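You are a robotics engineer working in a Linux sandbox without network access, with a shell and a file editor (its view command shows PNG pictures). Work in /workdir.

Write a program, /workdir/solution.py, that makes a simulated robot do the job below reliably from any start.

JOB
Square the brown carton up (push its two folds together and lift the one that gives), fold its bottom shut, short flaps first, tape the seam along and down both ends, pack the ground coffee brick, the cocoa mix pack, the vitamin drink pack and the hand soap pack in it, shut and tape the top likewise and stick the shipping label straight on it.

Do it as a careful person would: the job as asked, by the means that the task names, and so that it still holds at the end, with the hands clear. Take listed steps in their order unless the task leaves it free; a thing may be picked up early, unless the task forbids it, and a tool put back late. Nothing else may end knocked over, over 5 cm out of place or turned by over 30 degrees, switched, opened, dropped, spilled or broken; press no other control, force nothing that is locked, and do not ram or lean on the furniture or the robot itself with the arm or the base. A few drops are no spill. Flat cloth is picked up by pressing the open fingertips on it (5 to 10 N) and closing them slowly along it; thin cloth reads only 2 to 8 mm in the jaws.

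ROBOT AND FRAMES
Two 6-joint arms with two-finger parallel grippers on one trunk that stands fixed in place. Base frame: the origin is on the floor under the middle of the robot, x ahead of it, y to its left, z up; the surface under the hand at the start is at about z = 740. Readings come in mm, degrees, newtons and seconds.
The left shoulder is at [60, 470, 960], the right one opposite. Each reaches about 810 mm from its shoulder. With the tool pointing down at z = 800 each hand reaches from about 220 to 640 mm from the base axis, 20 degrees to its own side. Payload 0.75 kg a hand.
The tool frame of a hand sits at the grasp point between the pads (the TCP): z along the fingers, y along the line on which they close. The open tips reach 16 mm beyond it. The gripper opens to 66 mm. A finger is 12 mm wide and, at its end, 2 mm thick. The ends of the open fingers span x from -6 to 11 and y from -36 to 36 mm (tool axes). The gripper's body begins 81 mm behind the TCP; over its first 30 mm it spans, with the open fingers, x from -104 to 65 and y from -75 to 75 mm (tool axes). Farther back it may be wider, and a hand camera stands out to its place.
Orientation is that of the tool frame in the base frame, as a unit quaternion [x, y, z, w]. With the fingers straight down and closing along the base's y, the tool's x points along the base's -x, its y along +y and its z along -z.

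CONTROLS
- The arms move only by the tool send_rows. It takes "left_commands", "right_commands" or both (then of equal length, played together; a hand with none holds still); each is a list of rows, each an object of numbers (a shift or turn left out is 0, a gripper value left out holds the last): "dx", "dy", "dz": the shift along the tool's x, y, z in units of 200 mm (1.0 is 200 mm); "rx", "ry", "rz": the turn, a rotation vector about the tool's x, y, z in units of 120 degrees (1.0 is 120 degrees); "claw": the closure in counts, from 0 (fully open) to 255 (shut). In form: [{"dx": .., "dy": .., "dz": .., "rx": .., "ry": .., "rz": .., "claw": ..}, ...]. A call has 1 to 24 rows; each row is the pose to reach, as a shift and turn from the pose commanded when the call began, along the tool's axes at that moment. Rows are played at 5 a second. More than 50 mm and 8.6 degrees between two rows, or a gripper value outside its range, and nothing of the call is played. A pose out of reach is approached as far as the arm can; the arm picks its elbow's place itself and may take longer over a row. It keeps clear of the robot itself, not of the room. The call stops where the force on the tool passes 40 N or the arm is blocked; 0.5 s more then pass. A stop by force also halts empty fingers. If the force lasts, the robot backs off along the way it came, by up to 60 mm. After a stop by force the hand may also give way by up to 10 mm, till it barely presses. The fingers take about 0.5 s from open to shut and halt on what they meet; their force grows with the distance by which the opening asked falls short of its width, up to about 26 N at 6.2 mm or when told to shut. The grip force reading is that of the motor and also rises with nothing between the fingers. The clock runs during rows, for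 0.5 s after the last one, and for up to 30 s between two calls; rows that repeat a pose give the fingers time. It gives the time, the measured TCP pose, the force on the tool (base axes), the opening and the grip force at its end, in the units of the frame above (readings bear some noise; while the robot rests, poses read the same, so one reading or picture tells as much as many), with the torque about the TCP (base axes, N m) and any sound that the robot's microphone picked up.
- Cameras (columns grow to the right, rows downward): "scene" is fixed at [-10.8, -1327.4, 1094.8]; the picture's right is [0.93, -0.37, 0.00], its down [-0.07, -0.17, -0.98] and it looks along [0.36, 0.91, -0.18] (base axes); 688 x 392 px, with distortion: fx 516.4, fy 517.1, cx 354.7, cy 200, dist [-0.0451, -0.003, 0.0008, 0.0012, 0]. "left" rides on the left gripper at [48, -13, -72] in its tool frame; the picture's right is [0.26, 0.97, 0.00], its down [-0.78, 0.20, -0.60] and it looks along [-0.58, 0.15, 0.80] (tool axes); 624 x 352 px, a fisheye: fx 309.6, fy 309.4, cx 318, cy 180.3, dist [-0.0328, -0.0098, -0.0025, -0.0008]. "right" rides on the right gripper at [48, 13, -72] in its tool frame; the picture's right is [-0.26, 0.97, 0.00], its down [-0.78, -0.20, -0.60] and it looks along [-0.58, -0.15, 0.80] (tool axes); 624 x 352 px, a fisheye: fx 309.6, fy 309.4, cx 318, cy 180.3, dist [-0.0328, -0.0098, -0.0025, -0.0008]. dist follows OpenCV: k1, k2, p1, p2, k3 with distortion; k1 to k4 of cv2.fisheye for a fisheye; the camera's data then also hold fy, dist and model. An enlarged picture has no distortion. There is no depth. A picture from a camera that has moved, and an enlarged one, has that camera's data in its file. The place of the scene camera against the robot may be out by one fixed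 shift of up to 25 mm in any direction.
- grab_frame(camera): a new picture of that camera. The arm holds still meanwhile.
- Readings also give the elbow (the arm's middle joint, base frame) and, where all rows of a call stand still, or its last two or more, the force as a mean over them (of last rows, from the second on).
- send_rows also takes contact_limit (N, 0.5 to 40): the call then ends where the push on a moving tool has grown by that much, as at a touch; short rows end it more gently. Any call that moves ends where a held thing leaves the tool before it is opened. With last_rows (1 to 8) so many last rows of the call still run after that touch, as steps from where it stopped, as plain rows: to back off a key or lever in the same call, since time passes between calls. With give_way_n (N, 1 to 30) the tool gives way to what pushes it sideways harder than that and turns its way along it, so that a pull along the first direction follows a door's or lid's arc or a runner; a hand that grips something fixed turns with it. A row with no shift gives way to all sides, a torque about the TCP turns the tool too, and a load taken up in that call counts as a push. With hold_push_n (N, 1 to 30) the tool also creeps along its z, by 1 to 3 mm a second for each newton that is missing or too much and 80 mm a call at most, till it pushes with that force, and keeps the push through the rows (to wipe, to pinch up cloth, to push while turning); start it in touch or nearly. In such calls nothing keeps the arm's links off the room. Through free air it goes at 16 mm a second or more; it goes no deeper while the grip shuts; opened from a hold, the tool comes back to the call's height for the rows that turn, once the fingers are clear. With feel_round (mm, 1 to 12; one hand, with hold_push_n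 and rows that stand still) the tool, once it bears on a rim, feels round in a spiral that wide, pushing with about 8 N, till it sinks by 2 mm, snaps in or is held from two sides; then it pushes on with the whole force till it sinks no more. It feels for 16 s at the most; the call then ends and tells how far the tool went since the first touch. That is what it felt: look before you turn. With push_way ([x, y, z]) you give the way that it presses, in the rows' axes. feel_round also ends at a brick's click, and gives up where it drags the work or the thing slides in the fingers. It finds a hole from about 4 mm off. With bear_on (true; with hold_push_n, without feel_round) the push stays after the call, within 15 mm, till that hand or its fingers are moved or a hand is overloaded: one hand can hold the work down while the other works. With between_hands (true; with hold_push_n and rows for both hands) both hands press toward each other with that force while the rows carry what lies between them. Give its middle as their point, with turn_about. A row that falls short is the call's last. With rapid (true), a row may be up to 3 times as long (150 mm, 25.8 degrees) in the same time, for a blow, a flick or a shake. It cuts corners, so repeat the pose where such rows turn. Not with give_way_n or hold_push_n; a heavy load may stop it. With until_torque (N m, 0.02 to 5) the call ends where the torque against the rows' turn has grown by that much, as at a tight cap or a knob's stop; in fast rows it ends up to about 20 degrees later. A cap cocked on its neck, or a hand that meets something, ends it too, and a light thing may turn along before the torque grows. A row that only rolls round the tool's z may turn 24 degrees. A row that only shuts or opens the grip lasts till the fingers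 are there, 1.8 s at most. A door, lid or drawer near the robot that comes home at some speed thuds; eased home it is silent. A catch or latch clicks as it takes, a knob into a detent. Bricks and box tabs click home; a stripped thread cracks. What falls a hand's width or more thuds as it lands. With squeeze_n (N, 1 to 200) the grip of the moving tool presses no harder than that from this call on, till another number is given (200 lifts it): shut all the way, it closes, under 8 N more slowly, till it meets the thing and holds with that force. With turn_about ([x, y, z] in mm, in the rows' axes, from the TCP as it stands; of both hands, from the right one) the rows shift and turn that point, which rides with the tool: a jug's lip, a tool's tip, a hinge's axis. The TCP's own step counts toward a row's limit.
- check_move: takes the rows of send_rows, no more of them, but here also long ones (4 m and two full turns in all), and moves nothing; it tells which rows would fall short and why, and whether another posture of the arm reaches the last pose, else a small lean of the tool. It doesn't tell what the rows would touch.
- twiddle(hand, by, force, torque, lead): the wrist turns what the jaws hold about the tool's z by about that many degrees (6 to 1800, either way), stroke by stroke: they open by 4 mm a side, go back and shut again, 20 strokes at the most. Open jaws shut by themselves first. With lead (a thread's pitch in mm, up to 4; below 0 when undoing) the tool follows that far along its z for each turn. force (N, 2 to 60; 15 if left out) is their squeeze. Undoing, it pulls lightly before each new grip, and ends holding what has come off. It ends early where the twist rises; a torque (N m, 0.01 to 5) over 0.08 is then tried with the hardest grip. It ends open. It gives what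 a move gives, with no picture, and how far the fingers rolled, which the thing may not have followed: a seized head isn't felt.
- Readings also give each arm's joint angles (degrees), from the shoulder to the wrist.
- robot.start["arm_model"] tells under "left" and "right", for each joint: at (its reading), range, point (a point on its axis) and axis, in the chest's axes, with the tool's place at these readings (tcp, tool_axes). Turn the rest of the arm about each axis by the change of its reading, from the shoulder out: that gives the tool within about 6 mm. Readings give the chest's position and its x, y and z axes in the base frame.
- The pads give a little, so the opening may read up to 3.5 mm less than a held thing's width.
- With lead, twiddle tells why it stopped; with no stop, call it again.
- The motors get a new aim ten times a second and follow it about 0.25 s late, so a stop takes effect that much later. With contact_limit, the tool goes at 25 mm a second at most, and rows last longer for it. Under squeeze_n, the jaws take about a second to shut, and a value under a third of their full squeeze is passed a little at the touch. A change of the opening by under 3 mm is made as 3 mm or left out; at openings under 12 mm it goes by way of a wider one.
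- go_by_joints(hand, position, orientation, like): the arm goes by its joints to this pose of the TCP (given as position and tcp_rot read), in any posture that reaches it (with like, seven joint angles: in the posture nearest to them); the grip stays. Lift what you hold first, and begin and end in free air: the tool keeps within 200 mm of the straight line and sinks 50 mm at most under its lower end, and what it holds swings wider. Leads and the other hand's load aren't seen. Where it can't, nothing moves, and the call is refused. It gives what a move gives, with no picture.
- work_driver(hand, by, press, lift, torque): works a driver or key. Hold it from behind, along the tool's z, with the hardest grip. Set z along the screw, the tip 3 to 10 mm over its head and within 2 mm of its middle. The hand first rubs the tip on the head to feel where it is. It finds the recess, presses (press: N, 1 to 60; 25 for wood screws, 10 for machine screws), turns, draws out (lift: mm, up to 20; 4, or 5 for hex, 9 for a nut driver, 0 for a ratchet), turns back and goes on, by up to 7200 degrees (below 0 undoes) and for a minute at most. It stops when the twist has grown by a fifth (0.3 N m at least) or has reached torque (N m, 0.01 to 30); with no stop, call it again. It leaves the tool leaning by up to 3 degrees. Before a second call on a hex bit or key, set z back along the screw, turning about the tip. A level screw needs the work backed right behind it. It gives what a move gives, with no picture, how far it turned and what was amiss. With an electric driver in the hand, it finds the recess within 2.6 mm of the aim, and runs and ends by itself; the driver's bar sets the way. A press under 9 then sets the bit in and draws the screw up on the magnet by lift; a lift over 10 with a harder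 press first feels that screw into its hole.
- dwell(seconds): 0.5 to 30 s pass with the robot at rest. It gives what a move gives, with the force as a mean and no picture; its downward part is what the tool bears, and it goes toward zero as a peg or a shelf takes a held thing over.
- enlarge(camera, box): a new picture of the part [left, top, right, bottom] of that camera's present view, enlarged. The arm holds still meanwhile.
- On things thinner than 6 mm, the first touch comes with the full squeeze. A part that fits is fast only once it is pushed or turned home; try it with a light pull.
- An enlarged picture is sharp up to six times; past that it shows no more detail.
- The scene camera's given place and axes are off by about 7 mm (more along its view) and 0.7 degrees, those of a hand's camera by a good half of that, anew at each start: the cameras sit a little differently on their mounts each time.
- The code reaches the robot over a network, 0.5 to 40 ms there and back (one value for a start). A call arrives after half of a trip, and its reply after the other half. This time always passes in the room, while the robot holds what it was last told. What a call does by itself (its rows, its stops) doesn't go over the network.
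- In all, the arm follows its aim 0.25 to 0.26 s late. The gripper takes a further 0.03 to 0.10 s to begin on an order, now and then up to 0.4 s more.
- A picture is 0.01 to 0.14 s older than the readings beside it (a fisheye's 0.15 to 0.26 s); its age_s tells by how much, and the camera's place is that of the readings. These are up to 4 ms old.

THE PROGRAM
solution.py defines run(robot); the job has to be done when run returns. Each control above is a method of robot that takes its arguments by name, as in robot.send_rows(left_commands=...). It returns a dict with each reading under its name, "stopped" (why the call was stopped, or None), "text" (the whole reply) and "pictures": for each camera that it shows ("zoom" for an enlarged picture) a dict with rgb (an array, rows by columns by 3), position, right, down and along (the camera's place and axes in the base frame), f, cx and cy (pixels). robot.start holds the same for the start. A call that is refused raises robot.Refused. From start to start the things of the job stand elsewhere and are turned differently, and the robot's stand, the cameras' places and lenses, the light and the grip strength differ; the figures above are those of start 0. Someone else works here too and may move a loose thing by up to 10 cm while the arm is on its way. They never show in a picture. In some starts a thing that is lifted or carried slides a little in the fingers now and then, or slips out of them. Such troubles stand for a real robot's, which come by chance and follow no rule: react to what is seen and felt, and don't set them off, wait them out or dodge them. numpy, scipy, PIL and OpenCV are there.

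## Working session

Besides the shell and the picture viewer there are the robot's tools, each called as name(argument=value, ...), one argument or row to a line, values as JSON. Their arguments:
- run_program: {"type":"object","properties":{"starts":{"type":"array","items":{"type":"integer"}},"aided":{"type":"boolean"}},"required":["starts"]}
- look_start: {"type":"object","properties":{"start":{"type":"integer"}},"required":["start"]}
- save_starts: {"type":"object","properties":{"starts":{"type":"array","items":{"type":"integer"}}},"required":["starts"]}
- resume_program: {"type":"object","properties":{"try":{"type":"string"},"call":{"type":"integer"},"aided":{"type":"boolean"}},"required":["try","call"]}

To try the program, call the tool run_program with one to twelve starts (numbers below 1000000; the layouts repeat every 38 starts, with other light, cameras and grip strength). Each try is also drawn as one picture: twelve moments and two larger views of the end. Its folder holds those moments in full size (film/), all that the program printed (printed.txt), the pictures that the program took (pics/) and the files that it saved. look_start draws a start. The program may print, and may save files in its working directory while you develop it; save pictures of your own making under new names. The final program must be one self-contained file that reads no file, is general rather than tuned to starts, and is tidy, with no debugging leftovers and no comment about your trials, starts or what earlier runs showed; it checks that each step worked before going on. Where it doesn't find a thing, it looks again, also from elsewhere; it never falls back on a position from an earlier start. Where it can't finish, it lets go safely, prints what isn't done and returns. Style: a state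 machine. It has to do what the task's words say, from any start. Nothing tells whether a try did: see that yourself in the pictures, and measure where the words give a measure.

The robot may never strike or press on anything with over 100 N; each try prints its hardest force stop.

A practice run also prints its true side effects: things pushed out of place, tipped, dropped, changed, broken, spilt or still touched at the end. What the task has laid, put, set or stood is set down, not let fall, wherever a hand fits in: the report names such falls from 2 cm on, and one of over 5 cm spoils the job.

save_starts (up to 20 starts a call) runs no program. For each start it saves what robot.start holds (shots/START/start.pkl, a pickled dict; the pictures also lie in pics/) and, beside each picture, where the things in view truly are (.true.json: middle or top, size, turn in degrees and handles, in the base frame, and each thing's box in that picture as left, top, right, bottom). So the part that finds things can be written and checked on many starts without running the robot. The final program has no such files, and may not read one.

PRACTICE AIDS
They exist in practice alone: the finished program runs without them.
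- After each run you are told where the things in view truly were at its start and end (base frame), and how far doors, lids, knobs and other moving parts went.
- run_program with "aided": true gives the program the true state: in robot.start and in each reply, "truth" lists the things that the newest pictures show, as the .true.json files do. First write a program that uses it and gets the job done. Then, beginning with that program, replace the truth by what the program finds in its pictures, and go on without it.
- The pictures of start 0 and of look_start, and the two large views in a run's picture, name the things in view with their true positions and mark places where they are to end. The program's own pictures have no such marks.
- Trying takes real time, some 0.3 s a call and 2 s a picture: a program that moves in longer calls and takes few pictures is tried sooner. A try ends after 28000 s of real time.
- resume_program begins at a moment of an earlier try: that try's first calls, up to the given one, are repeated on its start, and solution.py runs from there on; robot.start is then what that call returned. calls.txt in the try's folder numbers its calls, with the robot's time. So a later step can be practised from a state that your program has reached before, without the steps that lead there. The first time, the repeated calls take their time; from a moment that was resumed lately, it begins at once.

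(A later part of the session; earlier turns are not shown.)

```bash
cd /workdir; cat dev/steps.py; cat dev/lib.py; cat dev/exp.py; cat solution.py
```

```text
from lib import *
import lib
L,R_='left','right'
DRY=hasattr(lib,'DRY')
def fr(b,end):
    if DRY: return b.mem['dry']
    return frame(b,end)
def spread_left(b,F):
    c,u,v=F; h=c+77*v; ax=np.cross(Z,v)
    G0=T(h+58*Z,leant(-u,24,-1))
    def G(phi): return about(G0,h,ax,phi)
    A=T(G0[:3,3],G(14)[:3,:3])
    W=[A@T([0,0,-45]),A,G(14),G(40),G(60),G(80),G(60),G(40)]
    goto(b,L,W,60,0); b.move(left=W[1],v=12); b.move(left=W[2],v=4,claws={L:[110,160,210,255]}); b.grip(L,255)
    ok(b,b.move(left=W[3:],v=10)); b.grip(L,100); b.move(left=[W[-1]@T([0,0,-50]),shift(W[-1]@T([0,0,-60]),[0,110,30])])
def short(b,F,sg):
    """sg 1 far, -1 near"""
    c,u,v=F; k=R_; n=-sg*u; h=c+sg*110*u-4*Z+18*v; ax=np.cross(Z,n)
    G0=T(h+60*Z,leant(-v,16,-1))
    def G(phi): return about(G0,h,ax,phi)
    sy=-np.sign(G0[:3,1]@n)
    def Fg(w): return np.array([0,w/2*sy,16])
    def P(phi,r,l,w,y=0): return tip(arc(h,n,phi,r)-y*v,G(l)[:3,:3],Fg(w))
    A=T(G0[:3,3],G(8)[:3,:3])
    W1=[A@T([0,0,-42]),A,G(8),G(25),G(57)]
    W2=[P(59,44,57,w) for w in (20,42,64)]
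    W3=[P(phi,r,le,64,3) for phi,r,le in ((70,44,50),(80,44,38),(92,44,25),(110,44,10),(122,44,5))]
    W4=[shift(P(100,48,5,64,3),10*Z),shift(P(90,48,5,64,3),105*Z)]
    goto(b,k,W1+W2+W3+W4,60,0); ok(b,b.move(right=W1[1:3],v=12)); b.grip(k,255)
    ok(b,b.move(right=W1[3:],v=8))
    b.push[k]=[(-3*Z,Fg(0))]
    b.rows({k:[W2[0]]*2+[W2[1]]*2+[W2[2]]*2},{k:[178,178,93,93,8,8]})
    b.push[k]=[(-3*Z,Fg(64))]
    ok(b,b.move(right=W3,v=7,hold=1)); fs(b,'deep'); b.push[k]=[]
    b.move(right=W4,v=15); fs(b,'short')
def longs(b,F):
    c,u,v=F; k=R_; l=L
    b.move(right=shift(b.des[k],-170*v+15*Z),claws={k:255})
    s,co=sc(30); R=rot(u,-15)@aimx(s*u-co*Z,-v); Fg=np.array([0,34*np.sign(R[:,1]@u),16])
    W=[tip(c+a*u+36*v+z*Z,R,Fg) for a,z in ((58,110),(58,45),(54,15),(47,-2))]
    goto(b,l,W,0,0); b.move(left=W[1],v=12); b.push[l]=[(-4*Z,END)]; b.move(left=W[2],v=6); b.push[l]=[(-8*Z,END)]; b.move(left=W[3],v=5); fs(b,'hold')
    c,u,v=fr(b,b.mem['end']); h=c-75*v+35*u; R=leant(-v,45,1)
    def P(phi,r=58): s,co=sc(phi); return tip(arc(h,v,phi,r)+7*(-co*v+s*Z),R,END)
    W=[shift(P(0),-30*v+60*Z),shift(P(0),-15*v)]+[P(a) for a in range(0,91,15)]
    goto(b,k,W,255,0); b.move(right=W[1],v=12); ok(b,b.move(right=W[2:6],v=6))
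    b.push[k]=[(-4*Z+3*v,END)]; ok(b,b.move(right=W[6:8],v=6)); b.push[k]=[(-9*Z,END)]; b.move(right=W[8],v=5); fs(b,'right long')
    b.push[l]=[]; b.move(left=[b.des[l]@T([0,0,-90]),shift(b.des[l]@T([0,0,-90]),60*v+30*Z)],v=14)
    h=c+75*v-45*u; R=rot(v,-15)@leant(v,40,1)
    def P(phi,r=58): s,co=sc(phi); return tip(arc(h,-v,phi,r)+7*(co*v+s*Z),R,END)
    W=[shift(P(-36),45*v+80*Z),shift(P(-36),40*v),P(-36),P(-15)]+[P(a) for a in range(0,91,15)]
    goto(b,l,W,255,0); b.move(left=W[1:3],v=12); ok(b,b.move(left=W[3:-2],v=7))
    b.push[l]=[(-6*Z,END)]; b.move(left=W[-2:],v=6); fs(b,'shut')
    b.push[l]=[]; b.move(left=shift(b.des[l],15*v+75*Z),v=12)
    R=rot(Z,-20)@leant(-u,38,-1)
    W=[tip(c-62*u+z*Z,R,END) for z in (75,55,3)]
    goto(b,l,W,0,0); b.move(left=W[1],v=12); b.push[l]=[(-10*Z,END)]; b.move(left=W[2],v=7)
    b.push[k]=[]; b.move(right=shift(b.des[k],-100*v+110*Z),v=20); fs(b,'span')
def fetch_gun(b):
    k=R_; G=gunframe(b.truth['red tape gun']); s,co=sc(30); H=T([-40-142,34,-10],aimx([s,0,-co],X)); b.mem['H']=H; b.mem['G0']=G
    W=[shift(G@H,[0,0,150]),G@H@T([0,0,-50]),G@H]
    goto(b,k,W,90,60); b.move(right=W,v=20); b.grip(k,255); b.mem['biasright']=np.array([-2,0,11.]); b.move(right=shift(W[-1],[0,0,200]),v=15)
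def gunpose(b,F,a,z,al): c,u,v=F; return gunat(c+a*u+z*Z,-u,al)@b.mem['H']
def put_gun(b):
    k=R_; G=b.mem['G0']; H=b.mem['H']; W=[shift(G@H,200*Z),shift(G@H,30*Z),shift(G@H,-2*Z)]
    b.push[k]=[]; b.mem['biasright']=np.array([0,0,6.]); goto(b,k,W,None,60); b.move(right=W[1],v=20); b.move(right=W[2],v=6)
    b.mem['biasright']=0*Z; b.move(right=W[2]); b.grip(k,90,3); b.move(right=[G@H@T([0,0,-50]),shift(G@H,200*Z)],v=20)
def clamps(C,sgx,pitch,gap,up=1):
    """C: frame at the clamp axis (x=u,y=v); up: housing up (1) or down"""
    out={}
    for k,sg in ((L,1),(R_,-1)):
        s,c=sc(pitch); z=-sg*c*Y-s*Z; R=aimx(z,-up*Z); t=np.array([-6. if up*pitch>0 else 11. if pitch else 0,0,16])
        if abs(pitch)<1: t=np.array([2.5,0,16])
        M=T(sg*(78.7+gap)*Y,R)@T(-np.array([2.5,0,16]))
        out[k]=C@shift(M,sg*Y*(8.5*abs(s)))
    return out
def claw(w): return float(np.clip(255*(1-w/66),0,255))
def settle(b,**W):
    for i in range(2):
        e={k:M[:3,3]-b.pose(k)[:3,3] for k,M in W.items()}
        if DRY or max(np.linalg.norm(x) for x in e.values())<2: break
        for k in e: b.mem['bias'+k]=b.mem.get('bias'+k,0)+e[k]
        b.move(**W)
    print('   settle',i,{k[0]:(b.mem.get('bias'+k),M[:3,3]-b.pose(k)[:3,3]) for k,M in W.items()})
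def packframe(b,name):
    t=b.truth[name]; return T(t['centre'],rot(Z,t['yaw'])),np.array(t['size'])
def above(k,M,z,reach=560):
    """M lifted to height z, leant toward the shoulder as far as the reach asks"""
    M=T([*M[:2,3],z],M[:3,:3]); d=unit((SH[k]-M[:3,3])*[1,1,0])
    for a in range(0,50,2):
        N=about(M,M[:3,3],np.cross(Z,d),a)
        if np.linalg.norm(ap(N,[0,0,-200])-SH[k])<reach: break
    return N
def carry(b,name,D,lean=0,off=0,high=980):
    """D: pose of the pack's middle at the end; its x is the tool's x"""
    k=L; P,sz=packframe(b,name); s,c=sc(lean); H=T([off,0,sz[2]/2-3],aimx([s,0,-c],X))
    opts=[]
    for f in (0,180):
        G=P@T(R=rot(Z,f))@H; E=D@H; W=[shift(G,45*Z),G,above(k,G,high)]
        for q in b.ik(k,G):
            for qe in b.ik(k,E):
                if min(margin(q),margin(qe))>8 and q[4]>0 and qe[4]>0: opts.append((np.abs(q-qe).sum()+.3*np.abs(q-b.q(k)).sum()+3*max(0,70-q[2]),f,q,qe,W))
    _,f,q,qe,W=min(opts,key=lambda o:o[0]); E=D@H; print('   carry',name,np.round(q),np.round(qe))
    b.swing(k,W[2],like=q,claws={k:claw(sz[1]+14)}); b.move(left=W[0],v=25); settle(b,left=W[0]); ok(b,b.move(left=W[1],v=10))
    b.grip(k,255,2,squeeze_n=10); print('   grip',b.width(k),b.r['left_grip_force'],b.lag(k)); b.move(left=shift(W[1],40*Z),v=10); print('   lifted',b.force(k),b.lag(k))
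    E1=shift(E,(95 if high>950 else 50)*Z)
    b.move(left=W[2],v=25); b.swing(k,above(k,E,high),like=qe); b.move(left=E1,v=20); settle(b,left=E1); b.pic('scene'); b.pic(k,name='l')
    print('   in hand',ap(b.pose(k)@inv(H),[0,0,0])-b.truth[name]['centre'])
    ok(b,b.move(left=shift(E,25*Z),v=15)); settle(b,left=b.des[k]); ok(b,b.move(left=E,v=6)); print('   down',b.force(k),b.lag(k))
    b.grip(k,claw(sz[1]+10),3); b.move(left=[E@T([0,0,-30]),E1,above(k,E,high)],v=15); b.pic(k); b.thing(name); print('   aimed',D[:3,3])
def flapholds(C,phi,lean=14):
    """both hands on the long flaps, spread by phi"""
    out={}
    for k,sg in ((L,1),(R_,-1)):
        G=T([0,sg*77,58],leant(-X,20 if sg>0 else -5,-1)); ax=np.cross(Z,sg*Y); h=np.array([0,sg*77,0])
        out[k]=C@T(about(G,h,ax,phi)[:3,3],about(G,h,ax,max(phi,lean))[:3,:3])
    return out
def cframe(F): c,u,v=F; return T(c,np.column_stack([u,v,Z]))
def back(w,d): return {k:M@T([0,0,-d]) for k,M in w.items()}
def up(w,d): return {k:shift(M,d*Z) for k,M in w.items()}
import sys,os,pickle,time,json
from kin import *
from PIL import Image
np.set_printoptions(precision=1,suppress=True,linewidth=160)
SIDES=('left','right')
def pose_of(r,s): return T(r[s+'_position'],Rot.from_quat(r[s+'_tcp_rot']).as_matrix())
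BAND=np.array([.2,.88,.62,.33,.35,.25]); BIAS=np.array([0,-.2,0,0,0,0])
KJ=np.array([2.8,4.5,4.3,0.9,1.45,0.25])
class Bot:
    verb=110
    def __init__(s,robot,resume=None,cal=None):
        s.cal=pickle.load(open(f'/workdir/dev/cal{cal}.pkl','rb')) if cal is not None else {k:dict(off=np.zeros(6),base=np.eye(4),cam=CAM[k]) for k in SIDES}
        s.push={k:[] for k in SIDES}; s.robot=robot; s.r=robot.start; s.n=0; s.mem={}; s.hist={}; s.truth={}
        if resume:
            h=pickle.load(open(f'/workdir/runs/{resume[0]}/hist.pkl','rb'))
            s.hist={k:v for k,v in h.items() if k<=resume[1]}
            st=pickle.loads(pickle.dumps(h[resume[1]])); s.cmd=st['cmd']; s.des=st['des']; s.qd=st['qd']; s.sg=st['sg']; s.claw=st['claw']; s.mem=st['mem']; s.n=resume[1]; s.r=st['r']; s.truth=st['truth']
        else:
            s.cmd={k:pose_of(s.r,k) for k in SIDES}; s.claw={k:0 for k in SIDES}
            for t in s.r.get('truth',[]): s.truth[t['name']]=t
            s.des=dict(s.cmd); s.qd={k:s.q(k) for k in SIDES}; s.sg={k:np.zeros(6) for k in SIDES}
            s.mem['scene']={k:v for k,v in s.r['pictures']['scene'].items() if k!='rgb'}
            for k in SIDES: s.joints(k,shift(s.pose(k),[0,0,10]))
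        s.fresh=set(s.truth)
    def call(s,name,**kw):
        r=getattr(s.robot,name)(**kw); s.n+=1
        if 'clock' in r: s.r={k:v for k,v in r.items() if k not in('pictures','truth')}
        for t in r.get('truth',[]): s.truth[t['name']]=t
        s.fresh=set(t['name'] for t in r.get('truth',[]))
        return r
    def save(s):
        s.hist[s.n]=pickle.loads(pickle.dumps(dict(cmd=s.cmd,des=s.des,qd=s.qd,sg=s.sg,claw=s.claw,mem=s.mem,r=s.r,truth=s.truth)))
        pickle.dump(s.hist,open('hist.pkl','wb'))
    def read(s,k): return pose_of(s.r,k)
    def pose(s,k): return s.cal[k]['base']@fk(k,s.q(k)+s.cal[k]['off'])
    def ik(s,k,M): return [q-s.cal[k]['off'] for q in ik(k,inv(s.cal[k]['base'])@M)]
    def force(s,k): return np.array(s.r.get(k+'_mean force',s.r[k+'_wrist_force']))
    def q(s,k): return np.delete(np.array(s.r[k+'_joint angles']),2)
    def width(s,k): return s.r[k+'_grip_width']
    def comp(s,k,M):
        M=shift(M,s.mem.get('bias'+k,0)); sol=s.ik(k,M)
        if not sol: s.bad=s.__dict__.get('bad',0)+1; s.bad%10==1 and print('   ! unreachable',k,M[:3,3]); return M
        q=min(sol,key=lambda q:np.abs(q-s.qd[k]).sum())
        if margin(q)<0: print('   ! limit',k,q)
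        s.sg[k]=np.clip(s.sg[k]+(q-s.qd[k])/0.12,-1,1); s.qd[k]=q
        W=np.zeros(6)
        for F,p in s.push[k]: W+=np.r_[F,np.cross(M[:3,:3]@np.asarray(p,float),F)]
        return fk(k,q+s.sg[k]*BAND+BIAS+jac(k,q).T@W/1000/KJ)
    def rows(s,paths,claws={},**kw):
        """paths: side -> list of poses, one a row"""
        n=max(len(p) for p in paths.values())
        for k,P in paths.items():
            q=s.qd[k]
            for M in P:
                sol=s.ik(k,M)
                if not sol: raise Exception(f'unreachable {k} {M[:3,3]}')
                q=min([q+(x-q+180)%360-180 for x in sol],key=lambda x:np.abs(x-q).sum())
                if margin(q)<1.5: raise Exception(f'limit {k} {q}')
        for i in range(0,n,24):
            a={}; C={}
            for k,P in paths.items():
                I=inv(s.cmd[k]); rows=[]; C[k]=[s.cmd[k]]
                for j in range(i,min(n,i+24)):
                    M=s.comp(k,P[min(j,len(P)-1)]); last=C[k][-1]
                    f=max(np.linalg.norm(M[:3,3]-last[:3,3])/(145 if kw.get('rapid') else 49),ang(last[:3,:3].T@M[:3,:3])/(25 if kw.get('rapid') else 8.5))
                    if f>1: M=lerp(last,M,1/f)
                    C[k].append(M)
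                    D=I@M; d=D[:3,3]/200; r=rv(D[:3,:3])/120
                    row=dict(dx=d[0],dy=d[1],dz=d[2],rx=r[0],ry=r[1],rz=r[2])
                    if k in claws:
                        c=claws[k]; c=c[min(j,len(c)-1)] if hasattr(c,'__len__') else c
                        row['claw']=s.claw[k]=c
                    rows.append({a:float(b) for a,b in row.items()})
                a[k+'_commands']=rows
            r=s.call('send_rows',**a,**kw)
            for k,P in paths.items():
                s.cmd[k]=C[k][-1]; s.des[k]=P[min(min(n,i+24)-1,len(P)-1)].copy()
                if r['stopped']:
                    m=s.read(k); s.des[k]=s.pose(k); s.qd[k]=s.q(k); s.cmd[k]=m
                    if "row's line" in r['stopped']:
                        c=[lerp(A,B,t) for A,B in zip(C[k],C[k][1:]) for t in np.linspace(0,1,11)]
                        s.cmd[k]=min(c,key=lambda A:np.linalg.norm(A[:3,3]-m[:3,3])+ang(A[:3,:3].T@m[:3,:3]))
            s.save()
            extra=[l for l in r['text'].split('\n') if not l.startswith(('left_','right_','chest','clock')) and 'joints allow' not in l]
            extra=[e[:s.verb] for e in extra if not e.startswith("stops so far")]
            if extra: print("   !",s.n,extra)
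            if r['stopped']: break
        return r
    def move(s,left=None,right=None,v=30,w=6.5,hold=0,claws={},**kw):
        """through waypoints (equal numbers for both hands), v mm and w degrees a row"""
        W={k:(p if isinstance(p,list) else [p]) for k,p in (('left',left),('right',right)) if p is not None}
        m=max(len(p) for p in W.values()); paths={k:[] for k in W}; cur={k:s.des[k] for k in W}
        for i in range(m):
            nx={k:W[k][min(i,len(W[k])-1)] for k in W}
            n=max(1,*[int(np.ceil(max(np.linalg.norm(nx[k][:3,3]-cur[k][:3,3])/v,ang(cur[k][:3,:3].T@nx[k][:3,:3])/w)-1e-6)) for k in W])
            for k in W: paths[k]+=[lerp(cur[k],nx[k],(j+1)/n) for j in range(n)]
            cur=nx
        for k in W: paths[k]+=[cur[k]]*hold
        return s.rows(paths,claws,**kw)
    def grip(s,k,c,n=1,**kw): return s.rows({k:[s.des[k]]*n},{k:c},**kw)
    def joints(s,k,M,like=None):
        sol=[q for q in s.ik(k,M) if margin(q)>0]; like=min(sol,key=lambda q:np.abs(q-(s.q(k) if like is None else like)).sum()); M=fk(k,like)
        kw=dict(like=[float(x) for x in np.insert(like,2,0)])
        r=s.call('go_by_joints',hand=k,position=M[:3,3].tolist(),orientation=Rot.from_matrix(M[:3,:3]).as_quat().tolist(),**kw)
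        s.cmd[k]=s.read(k); s.des[k]=s.pose(k); s.qd[k]=s.q(k); s.save()
        if r['stopped']: print('  ! joints',r['stopped'])
        return r
    def sync(s,k): return s.joints(k,shift(s.pose(k),[0,0,5]))
    def true(s,k,q): return s.cal[k]['base']@fk(k,q+s.cal[k]['off'])
    def swing(s,k,M,like=None,v=35,w=7,**kw):
        sol=[q for q in s.ik(k,M) if margin(q)>0]; q0=s.qd[k]; q1=min(sol,key=lambda q:np.abs(q-(q0 if like is None else like)).sum())
        P=[s.true(k,q0+(q1-q0)*t) for t in np.linspace(0,1,400)]
        d=np.r_[0,np.cumsum([max(np.linalg.norm(A[:3,3]-B[:3,3])/v,ang(A[:3,:3].T@B[:3,:3])/w,np.abs(q1-q0).max()/399/10) for A,B in zip(P,P[1:])])]
        n=max(1,int(np.ceil(d[-1]))); r=s.rows({k:[P[min(399,np.searchsorted(d,d[-1]*(i+1)/n-1e-9))] for i in range(n)]},**kw)
        if np.abs(s.q(k)-q1).max()>8: print('   ! swing ended at',s.q(k),'for',q1)
        return r
    def settle(s,k,M,n=2,tol=1.5):
        for i in range(n):
            P=s.pose(k); d=M[:3,3]-P[:3,3]; dR=M[:3,:3]@P[:3,:3].T
            if np.linalg.norm(d)<tol and ang(dR)<0.7: break
            s.move(**{k:T(s.des[k][:3,3]+d,dR@s.des[k][:3,:3])})
    def dwell(s,t=0.5):
        r=s.call('dwell',seconds=t); s.save(); return r
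    def pic(s,cam,box=None,name=None):
        r=s.call('grab_frame',camera=cam) if box is None else s.call('enlarge',camera=cam,box=[int(b) for b in box])
        s.save(); p=list(r['pictures'].values())[0]
        if cam!='scene' and box is None:
            C=s.pose(cam)@s.cal[cam]['cam']; p.update(position=C[:3,3],right=C[:3,0],down=C[:3,1],along=C[:3,2])
        if name: Image.fromarray(p['rgb']).save(f'v_{s.n:03d}_{name}.png')
        return p
    def zoom(s,pt,size=500,name='z'):
        """scene camera, enlarged round a point"""
        c=s.mem.get('scene')
        if c is None: c=s.mem['scene']={k:v for k,v in s.pic('scene').items() if k!='rgb'}
        d=np.asarray(pt,float)-c['position']; z=d@c['along']; u=c['cx']+c['f']*(d@c['right'])/z; v=c['cy']+c['f']*(d@c['down'])/z
        w=min(343,size*c['f']/z/2); h=w*392/688
        u=np.clip(u,w,688-w); v=np.clip(v,h,392-h)
        return s.pic('scene',[u-w,v-h,u+w,v+h],name)
    def show(s,tag='',sides=SIDES):
        print(f'[{s.n}] t={s.r["clock"]} {tag}')
        for k in sides:
            P=s.pose(k); print(f'    {k[0]}: p',P[:3,3],'lag',P[:3,3]-s.des[k][:3,3],rv(P[:3,:3]@s.des[k][:3,:3].T),'F',s.force(k),'w',s.width(k),'q',np.round(s.q(k)).astype(int))
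    def brief(s,tag=''):
        t=s.truth; c=t.get('brown carton',{})
        print(f'[{s.n}] {tag}',' '.join(f"{k[0]}{s.pose(k)[:3,3]} F{np.round(s.force(k)).astype(int)}" for k in SIDES),'| c',c.get('centre'),c.get('yaw'),c.get('tilt'),'W',t['brown carton left wall']['now'],t.get('brown carton right wall',{}).get('now'))
    def carton(s):
        t=s.truth; c=t.get('brown carton',{}); 
        print('    carton',c.get('centre'),'yaw',c.get('yaw'),'tilt',c.get('tilt'),' '.join(f"{n[13:].replace(' bottom flap','B').replace(' top flap','T').replace(' wall','W')}={v['now']:.0f}{'' if n in s.fresh else '?'}" for n,v in sorted(t.items()) if 'now' in v))
    def thing(s,n):
        t=s.truth.get(n,{}); print('   ',n,'' if n in s.fresh else '(old)',{k:v for k,v in t.items() if k not in('name','box')})

    def lag(s,k): return s.pose(k)[:3,3]-s.des[k][:3,3]
    def touch(s,k,d,dist,step=3,f=5,lag=3.5):
        """step along d till the arm stops following and the force has risen"""
        d=unit(d); s.move(**{k:shift(s.des[k],d*step)}); l0=s.lag(k)@d; f0=s.force(k)@d
        for i in range(int(dist/step)):
            s.move(**{k:shift(s.des[k],d*step)})
            l=s.lag(k)@d; F=s.force(k)@d
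            if s.verb>200: print('     touch',s.pose(k)[:3,3],round(l,1),round(F,1))
            if l0-l>lag and f0-F>f: return True
            l0=max(l0,l); f0=max(f0,F)
        return False
def lean(deg,d):
    d=unit(d); return aimx(np.sin(np.radians(deg))*d-np.cos(np.radians(deg))*Z,d)
def sc(a): return np.sin(np.radians(a)),np.cos(np.radians(a))

def gunframe(t):
    """truth -> frame at the roller's middle (x=u, y=w, z=n); gun lying on its side"""
    R=rot(Z,t['yaw']); return T(np.array(t['centre'])+R@[142,-51,0],R)
def gunat(p,d,alpha,up=Z):
    d=unit(d); s,c=sc(alpha); u=-(c*d+s*up); w=-(s*d-c*up)
    return T(p,np.column_stack([u,w,np.cross(u,w)]))
def refit_gun(b,k='right'):
    """practice only: correct the in-hand pose from the truth of centre and handle"""
    t=b.truth['red tape gun']; G=b.pose(k)@inv(b.mem['H']); c=ap(G,[-142,51,0]); h=ap(G,[-235,34,0])
    a=unit(c-h); e=unit(np.array(t['centre'])-t['handles'][0]); R=Rot.from_rotvec(np.cross(a,e)).as_matrix()
    m=(c+h)/2; mt=(np.array(t['centre'])+t['handles'][0])/2
    b.mem['H']=inv(T(mt-R@m,R)@G)@b.pose(k)
def gun(b,k='right'):
    t=b.truth['red tape gun']; G=b.pose(k)@inv(b.mem['H']); c=ap(G,[-142,51,0]); h=ap(G,[-235,34,0])
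    print(f'[{b.n}] roller',G[:3,3],'des',(b.des[k]@inv(b.mem['H']))[:3,3],'F',b.force(k),'w',b.width(k),'gun err c',t['centre']-c,'h',t['handles'][0]-h,'' if 'red tape gun' in b.fresh else 'old')
def zoomhand(b,k,pt,px=100,name='h'):
    from cam import project
    C=b.pose(k)@b.cal[k]['cam']; p=dict(position=C[:3,3],right=C[:3,0],down=C[:3,1],along=C[:3,2],f=309.6,cx=318,cy=180.3,model='fisheye',dist=[-0.0328,-0.0098,-0.0025,-0.0008])
    u,v=project(p,pt); u=np.clip(u,px,624-px); v=np.clip(v,px,352-px); return b.pic(k,[u-px,v-px,u+px,v+px],name)
TIP=np.array([6,0,16.]); END=np.array([0,0,16.])
def tip(p,R,t=TIP): return T(np.asarray(p,float)-R@t,R)
def st(b,tag,cam='scene'):
    b.pic(cam); print(b.n,tag,*[f"{k[0]} tip {ap(b.pose(k),END)} F {b.force(k)}" for k in SIDES]); b.carton()
def clamp(c,e,r,half,p=35):
    s,k=sc(p); e=unit(e); r=unit(r); return tip(np.asarray(c,float)+e*half,aimx(-(k*e+s*r),-r),np.array([-6,0,16.]))
def dense(W,v=20,w=4):
    P=[W[0]]
    for A,B in zip(W,W[1:]):
        n=max(1,int(np.ceil(max(np.linalg.norm(A[:3,3]-B[:3,3])/v,ang(A[:3,:3].T@B[:3,:3])/w))))
        P+=[lerp(A,B,(j+1)/n) for j in range(n)]
    return P
def branches(k,W,ikf=ik):
    """for each wrist branch at the first pose: (least margin, biggest step, q first, q last)"""
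    P=dense(W); S=[ikf(k,M) for M in P]
    if any(not s for s in S): return [(-99,0,None,None)]
    out=[]
    for q in S[0]:
        q0=q; m=margin(q); st=0
        for s in S[1:]:
            c=[q+(x-q+180)%360-180 for x in s]; n=min(c,key=lambda x:np.abs(x-q).sum())
            st=max(st,np.abs(n-q).max()); q=n; m=min(m,margin(q))
        out.append((round(m),round(st),np.round(q0).astype(int),np.round(q).astype(int)))
    return sorted(out,key=lambda o:-o[0])
def lying(x,y,yaw=0): R=rot(Z,yaw); return T([x,y,815],R@np.column_stack([np.cross(Z,X),Z,X]))
def standing(x,y,back,up=-1,h=127): 
    z=up*Z; return T([x,y,740+h],np.column_stack([np.cross(back,z),back,z]))
def plan(b,k,W):
    r=branches(k,W,lambda k,M:b.ik(k,M)); r=min(r,key=lambda o:(o[0]<6,-o[0] if o[0]<6 else np.abs(o[2]-b.q(k)).sum())); print('   plan',k,r); return r[2]
def parts(b,*keys):
    for n,t in sorted(b.truth.items()):
        if n in b.fresh and any(k in n for k in keys): print('   ',n[6:],{k:v for k,v in t.items() if k not in('name','box','moves','shut_open','foot_top_z')})
def hinge(b,name):
    t=b.truth['brown carton '+name+' flap']; return np.array(t['pivot']),unit(t['axis'])
def flapgrip(h,out,phi,r,x):
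    """tool on a flap opened outward by phi, TCP r from the hinge"""
    s,c=sc(phi); d=s*out+c*Z; return T(h+r*d,aimx(-d,x))
def fs(b,tag=''):
    b.pic('scene'); t=b.truth; c=t['brown carton']
    print(b.n,tag,*[f"{k[0]}{np.round(ap(b.pose(k),END)).astype(int)} F{np.round(b.force(k)).astype(int)} w{b.width(k):.0f}" for k in SIDES],"|",c["centre"],c['yaw'],c['tilt'],' '.join(f"{n[13]}{n.split()[3][0].upper()}={v['now']:.0f}{'' if n in b.fresh else '?'}" for n,v in sorted(t.items()) if 'now' in v and 'back wall' not in n and 'right wall' not in n))
def ok(b,r):
    if r['stopped']: fs(b,'STOP'); b.zoom([400,-150,900],600); raise Exception('stopped')
def leant(az,deg,flip=1):
    """hand's body displaced toward az; flip 1: fisheye on the upper side"""
    a=unit(az); s,c=sc(deg); return aimx(-s*a-c*Z,-a*flip)
def both(L): return {k:[d[k] for d in L] for k in SIDES}
def arc(h,n,phi,r): s,c=sc(phi); return h+r*(s*n+c*Z)
def goto(b,k,W,claw=None,up=40):
    q=plan(b,k,W); b.swing(k,shift(W[0],[0,0,up]),like=q,claws={} if claw is None else {k:claw})
def frame(b,end='bottom'):
    hs=[hinge(b,n+' '+end)[0] for n in ('front','back','left','right')]
    c=np.mean(hs,0); c[2]=(hs[0][2]+hs[1][2])/2; u=hinge(b,'back '+end)[1]*[1,1,0]; u=unit(u*np.sign(u[0])); return c,u,np.cross(Z,u)
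import pickle, time
from job import *
np.set_printoptions(precision=1,suppress=True,linewidth=160)
SURVEY=[((14,10,110,46,37,152),(49,36,64,8,73,136)),((52,35,67,-8,71,103),(-11,9,111,36,55,132)),((43,41,59,29,96,-8),(-38,27,99,50,107,11)),
        ((2,-16,147,71,57,-27),(42,7,109,37,50,17)),((74,34,81,-67,93,-102),(47,19,104,-58,92,-82)),((65,17,97,-53,23,-106),(37,-33,160,-86,37,-17)),
        ((17,37,65,64,102,57),(36,30,73,37,82,0)),((20,10,100,0,50,20),(10,10,100,0,50,10))]
def run(robot):
    rig=Rig(robot); log=dict(views=[],moves=[],truth={},start={k:v for k,v in robot.start.items()},wake={})
    def note(tag):
        for k in SIDES: a=rig[k]; log['moves'].append(dict(tag=tag,side=k,q=a.q.copy(),goal=a.goal_q.copy(),cmd=a.commanded.copy(),drift=a.drift.copy(),trim=a.trim.copy(),rep=a.reported.copy(),force=a.force))
    for k in SIDES:
        M=shift(rig[k].reported,10*Z); rig.wake(k); log['wake'][k]=(M,rig[k].reported.copy())
    for pair in SURVEY:
        rig.swing({k:[vec(*q)] for k,q in zip(SIDES,pair)}); note('swing')
        rig.call('dwell',seconds=0.5); note('dwell')
        for k in SIDES:
            r=rig.call('grab_frame',camera=k); log['views'].append(dict(side=k,q=rig[k].q.copy(),qs={s:rig[s].q.copy() for s in SIDES},pic=r['pictures'][k]))
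            for t in r.get('truth',[]): log['truth'][t['name']]=t
    for d in (-25*Z,25*Z,-25*X,25*X):
        rig.move({k:shift(rig[k].goal(),d) for k in SIDES},12); note('move'); rig.settle(*SIDES); note('settle')
    pickle.dump(log,open('log.pkl','wb'))
import sys
sys.path.insert(0,'/workdir/dev')
def run(robot):
    import exp, contextlib, traceback
    with open('out.txt','w') as f, contextlib.redirect_stdout(f):
        try: exp.run(robot)
        except Exception: print(traceback.format_exc()[-900:])
```

```bash
cd /workdir; ls an dev runs | head -150; cat an/sv.py; cat an/tips2.py; cat dev/draw.py; ls runs/025*; ls runs/057_start0
```

```text
an:
cal1.pkl
cal1.py
cal2.py
cal3.py
col.py
col2.py
design.py
gun1.py
layouts.py
sag.pkl
sag.py
sag2.py
sag3.py
sv.py
t1.py
tables.py
tips.py
tips2.py
turn1.py

dev:
__pycache__
cal18.pkl
cam.py
draw.py
exp.py
fitcam.py
job.py
kin.py
lib.py
steps.py

runs:
002_start0
003_start0
004_start18
005_start18
006_start18
007_start18
007_start5
008_start18
009_start19
010_start19
011_start19
012_start19
013_start18
014_start18
015_start18
016_start18
017_start18
018_start18
019_start18
020_start18
021_start18
022_start18
023_start18
024_start18
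025_start18
026_start18
027_start18
028_start18
029_start18
030_start18
031_start18
032_start18
033_start18
034_start18
035_start18
036_start18
037_start18
038_start18
039_start18
040_start18
041_start18
042_start18
043_start18
044_start18
045_start18
046_start18
047_start18
048_start18
049_start18
050_start18
051_start18
052_start18
053_start18
054_start18
055_start18
056_start1
056_start13
056_start3
056_start6
057_start0
057_start13
057_start15
057_start17
057_start3
057_start5
057_start6
057_start9
import sys,pickle,glob,time; sys.path.insert(0,'/workdir/dev')
from draw import *
np.set_printoptions(precision=1,suppress=True,linewidth=170)
class Fake:
    def __init__(s,start): s.start=start
def load(f,n=12):
    L=pickle.load(open(f,'rb')); rig=Rig(Fake(L['start'])); V=[]
    for v in L['views'][:n]:
        for k in SIDES: rig[k].q=v['qs'][k]
        V.append(View(v['pic'],rig,v['side']))
    for k in SIDES: rig[k].card=card_chroma([v for v in V if v.arm.side==k])
    return L,rig,V
def packs(): return [Pack('ground coffee brick','yellow',(100,52,40)),Pack('cocoa mix pack','purple',(95,52,36)),Pack('vitamin drink pack','orange',(85,45,30)),Pack('hand soap pack','green',(70,45,30))]
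def truth(L,t):
    T=L['truth']
    if isinstance(t,Pack): a=T[t.name]; return vec(*a['centre'][:2],a['yaw'])
    if isinstance(t,Carton): a=T['brown carton']; return vec(*a['centre'][:2],a['yaw'])
    if isinstance(t,Feeder): a=T['shipping label']; return vec(*a['centre'][:2],a['yaw']+90)
    a=T['red tape gun']; return vec(*at(flat_pose(*a['centre'][:2],a['yaw']),[142,-51,0])[:2],a['yaw'])
if __name__=='__main__':
  ims=[]
  for f in sorted(glob.glob('/workdir/runs/057*/log.pkl')):
    t0=time.time(); L,rig,V=load(f); c=Carton(); m=find(c,V); e0=c.values[:3]-truth(L,c); t1=time.time()
    if abs(wrap(e0[2]))>90: c.values=np.r_[at(c.frame(),[150,0,0])[:2],c.values[2]+180,c.values[3:]]
    e0=c.values[:3]-truth(L,c); s=fit(V,[c],(40,30,20,12,7,4),calibrate=True); t2=time.time()
    print(f[18:-8],round(m,2),e0,c.values[:3]-truth(L,c),s[c],round(t1-t0,1),round(t2-t1,1))
    th=[c]; gx,gy=np.meshgrid(MAP_X,MAP_Y,indexing='ij'); al=gx<730
    for t in [Gun(),Feeder()]+packs():
        m=find(t,V,allowed=al if not isinstance(t,Gun) else None); th.append(t); e=t.values-truth(L,t); e[2]=wrap(e[2],t.period); print('   ',t.name[:6],round(m,2),e,end='')
        if isinstance(t,Gun): g=at(t.frame(),[-103,58,0]); al=al&(np.hypot(gx-g[0],gy-g[1])>100)
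        if isinstance(t,Feeder): t.values[2]=wrap(t.values[2],180)
    t3=time.time(); s=fit(V,th,(12,8,5,3,3),calibrate=True); print(round(t3-t2,1),round(time.time()-t3,1))
    for t in th: e=t.values[:3]-truth(L,t); e[2]=wrap(e[2],t.period); print('   ',t.name[:6],s[t],e,end='')
    print(); [print('   ',rig[k].errors) for k in SIDES]
    ims.append(ortho(V,740))
    if 'start5/' in f: sheet([overlay(v,th) for v in V],3,'/workdir/pics/o.png')
  sheet(ims,4)
from sv import *
from scipy.optimize import least_squares
def survey(V,c):
    th=[c]; gx,gy=np.meshgrid(MAP_X,MAP_Y,indexing='ij'); al=gx<700; ms=[]
    for t in [Gun(),Feeder()]+packs():
        m=find(t,V,allowed=al if not isinstance(t,Gun) else None); th.append(t); ms.append(m)
        if isinstance(t,Gun): g=at(t.frame(),[-103,58,0]); al=al&(np.hypot(gx-g[0],gy-g[1])>130)
        if isinstance(t,Feeder): t.values[2]=wrap(t.values[2],180)
    return th,ms
def tips(Vk):
    v=Vk[0]; light=np.percentile([u.rgb.max(2) for u in Vk],75,axis=0); out=[]
    for s in(-1,1):
        p=v.project(at(v.arm.tool(v.q),[[8.5,34*s,16],[8.5,44*s,-4]])); d=unit(p[0]-p[1])
        g=np.stack(np.meshgrid(*[np.arange(-45,45,.25)]*2),-1)+p[0]; I=sample(light.astype(np.float32),g)
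        lo,hi=np.percentile(I,(8,70)); dark=(I<(lo+hi)/2).astype(np.uint8); n,lab,st,_=cv2.connectedComponentsWithStats(dark); G=g[lab==1+st[1:,4].argmax()]
        r=G@d; out.append(G[r>r.max()-1].mean(0))
    return np.array(out)
if __name__=='__main__':
  R={k:[] for k in SIDES}
  for f in sorted(glob.glob('/workdir/runs/057*/log.pkl')):
    L,rig,V=load(f,16); c=Carton(); c.values[:3]=truth(L,c); T={k:tips([v for v in V if v.arm.side==k]) for k in SIDES}
    fit(V,[c],(40,30,20,12,7,4),calibrate=True); th,ms=survey(V,c); s=fit(V,th,(12,8,5,3,3),calibrate=True)
    e=np.array([t.values[:3]-truth(L,t) for t in th]); e[:,2]=wrap(e[:,2],180); print(f[18:-8],np.round(ms,2).tolist(),*(e-e[0]*[1,1,0]))
    pickle.dump(([t.values for t in th],{k:rig[k].errors for k in SIDES}),open(f.replace('log.pkl','fit.pkl'),'wb'))
    for k in SIDES: R[k].append(([v for v in V if v.arm.side==k][0],T[k]))
  for k in SIDES:
    def res(x): return np.array([(v.project(at(v.arm.tool(v.q),x.reshape(2,3)),v.camera(jitter=np.zeros(6)))-T).ravel() for v,T in R[k]])
    x0=np.array([8.5,-34,16,8.5,34,16]); x=least_squares(lambda x:np.r_[res(x).ravel(),(x-x0)*[.01,.01,5,.01,.01,5]],x0).x; print(k,x); print(res(x))
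from job import *
from PIL import Image
def overlay(view,things,scale=1,screens=(),radius=4,plain=0,tint=None):
    im=view.rgb.copy()
    if tint: im=im*.4+view.tint(tint)[...,None]*150
    im[cv2.Canny(view.free.astype(np.uint8)*255,1,2)>0]=(0,0,255)
    im=cv2.resize(im.clip(0,255).astype(np.uint8),None,fx=scale,fy=scale,interpolation=cv2.INTER_CUBIC)
    for t in things:
        o=Outline(view,t,[b for u in things if u is not t for b in u.boxes()]+list(screens))
        if len(o.pixels)<4: continue
        off,ok=o.edges(radius,plain)
        for p,d,k in zip(o.pixels,off,ok): cv2.circle(im,tuple(int(x) for x in np.round((p+.5)*scale-.5)),1,(0,255,0) if k and abs(d)<1.5 else (255,0,255),-1)
    return im
def sheet(ims,cols,f='/workdir/pics/s.png',scale=1):
    ims=list(ims); ims+=[0*ims[0]]*(-len(ims)%cols); im=np.vstack([np.hstack(ims[i:i+cols]) for i in range(0,len(ims),cols)])
    Image.fromarray(cv2.resize(im,None,fx=scale,fy=scale,interpolation=cv2.INTER_AREA)).save(f)
def ortho(views,z,screens=()):
    P=np.stack(np.meshgrid(np.arange(1000,50,-4.),np.arange(800,-1000,-4.),[z],indexing='ij'),-1)[:,:,0]; S=[]
    for v in views:
        c=sample(v.rgb,v.project(P)); c[~v.sees(P.reshape(-1,3),screens).reshape(P.shape[:2])]=np.nan; S.append(c)
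    import warnings
    with warnings.catch_warnings():
        warnings.simplefilter('ignore'); im=np.nan_to_num(np.nanmedian(S,0)).astype(np.uint8)
    for x in range(100,1000,100): im[(1000-x)//4,::4]=255
    for y in range(-900,800,100): im[::4 if y else 1,(800-y)//4]=255
    return im
calls.txt
film
film.png
hist.pkl
out.txt
pics
printed.txt
solution.py
v_053_z.png
v_054_h.png
v_058_z.png
v_061_z.png
v_064_z.png
v_068_z.png
calls.txt
film
film.png
fit.pkl
log.pkl
out.txt
pics
printed.txt
solution.py
```

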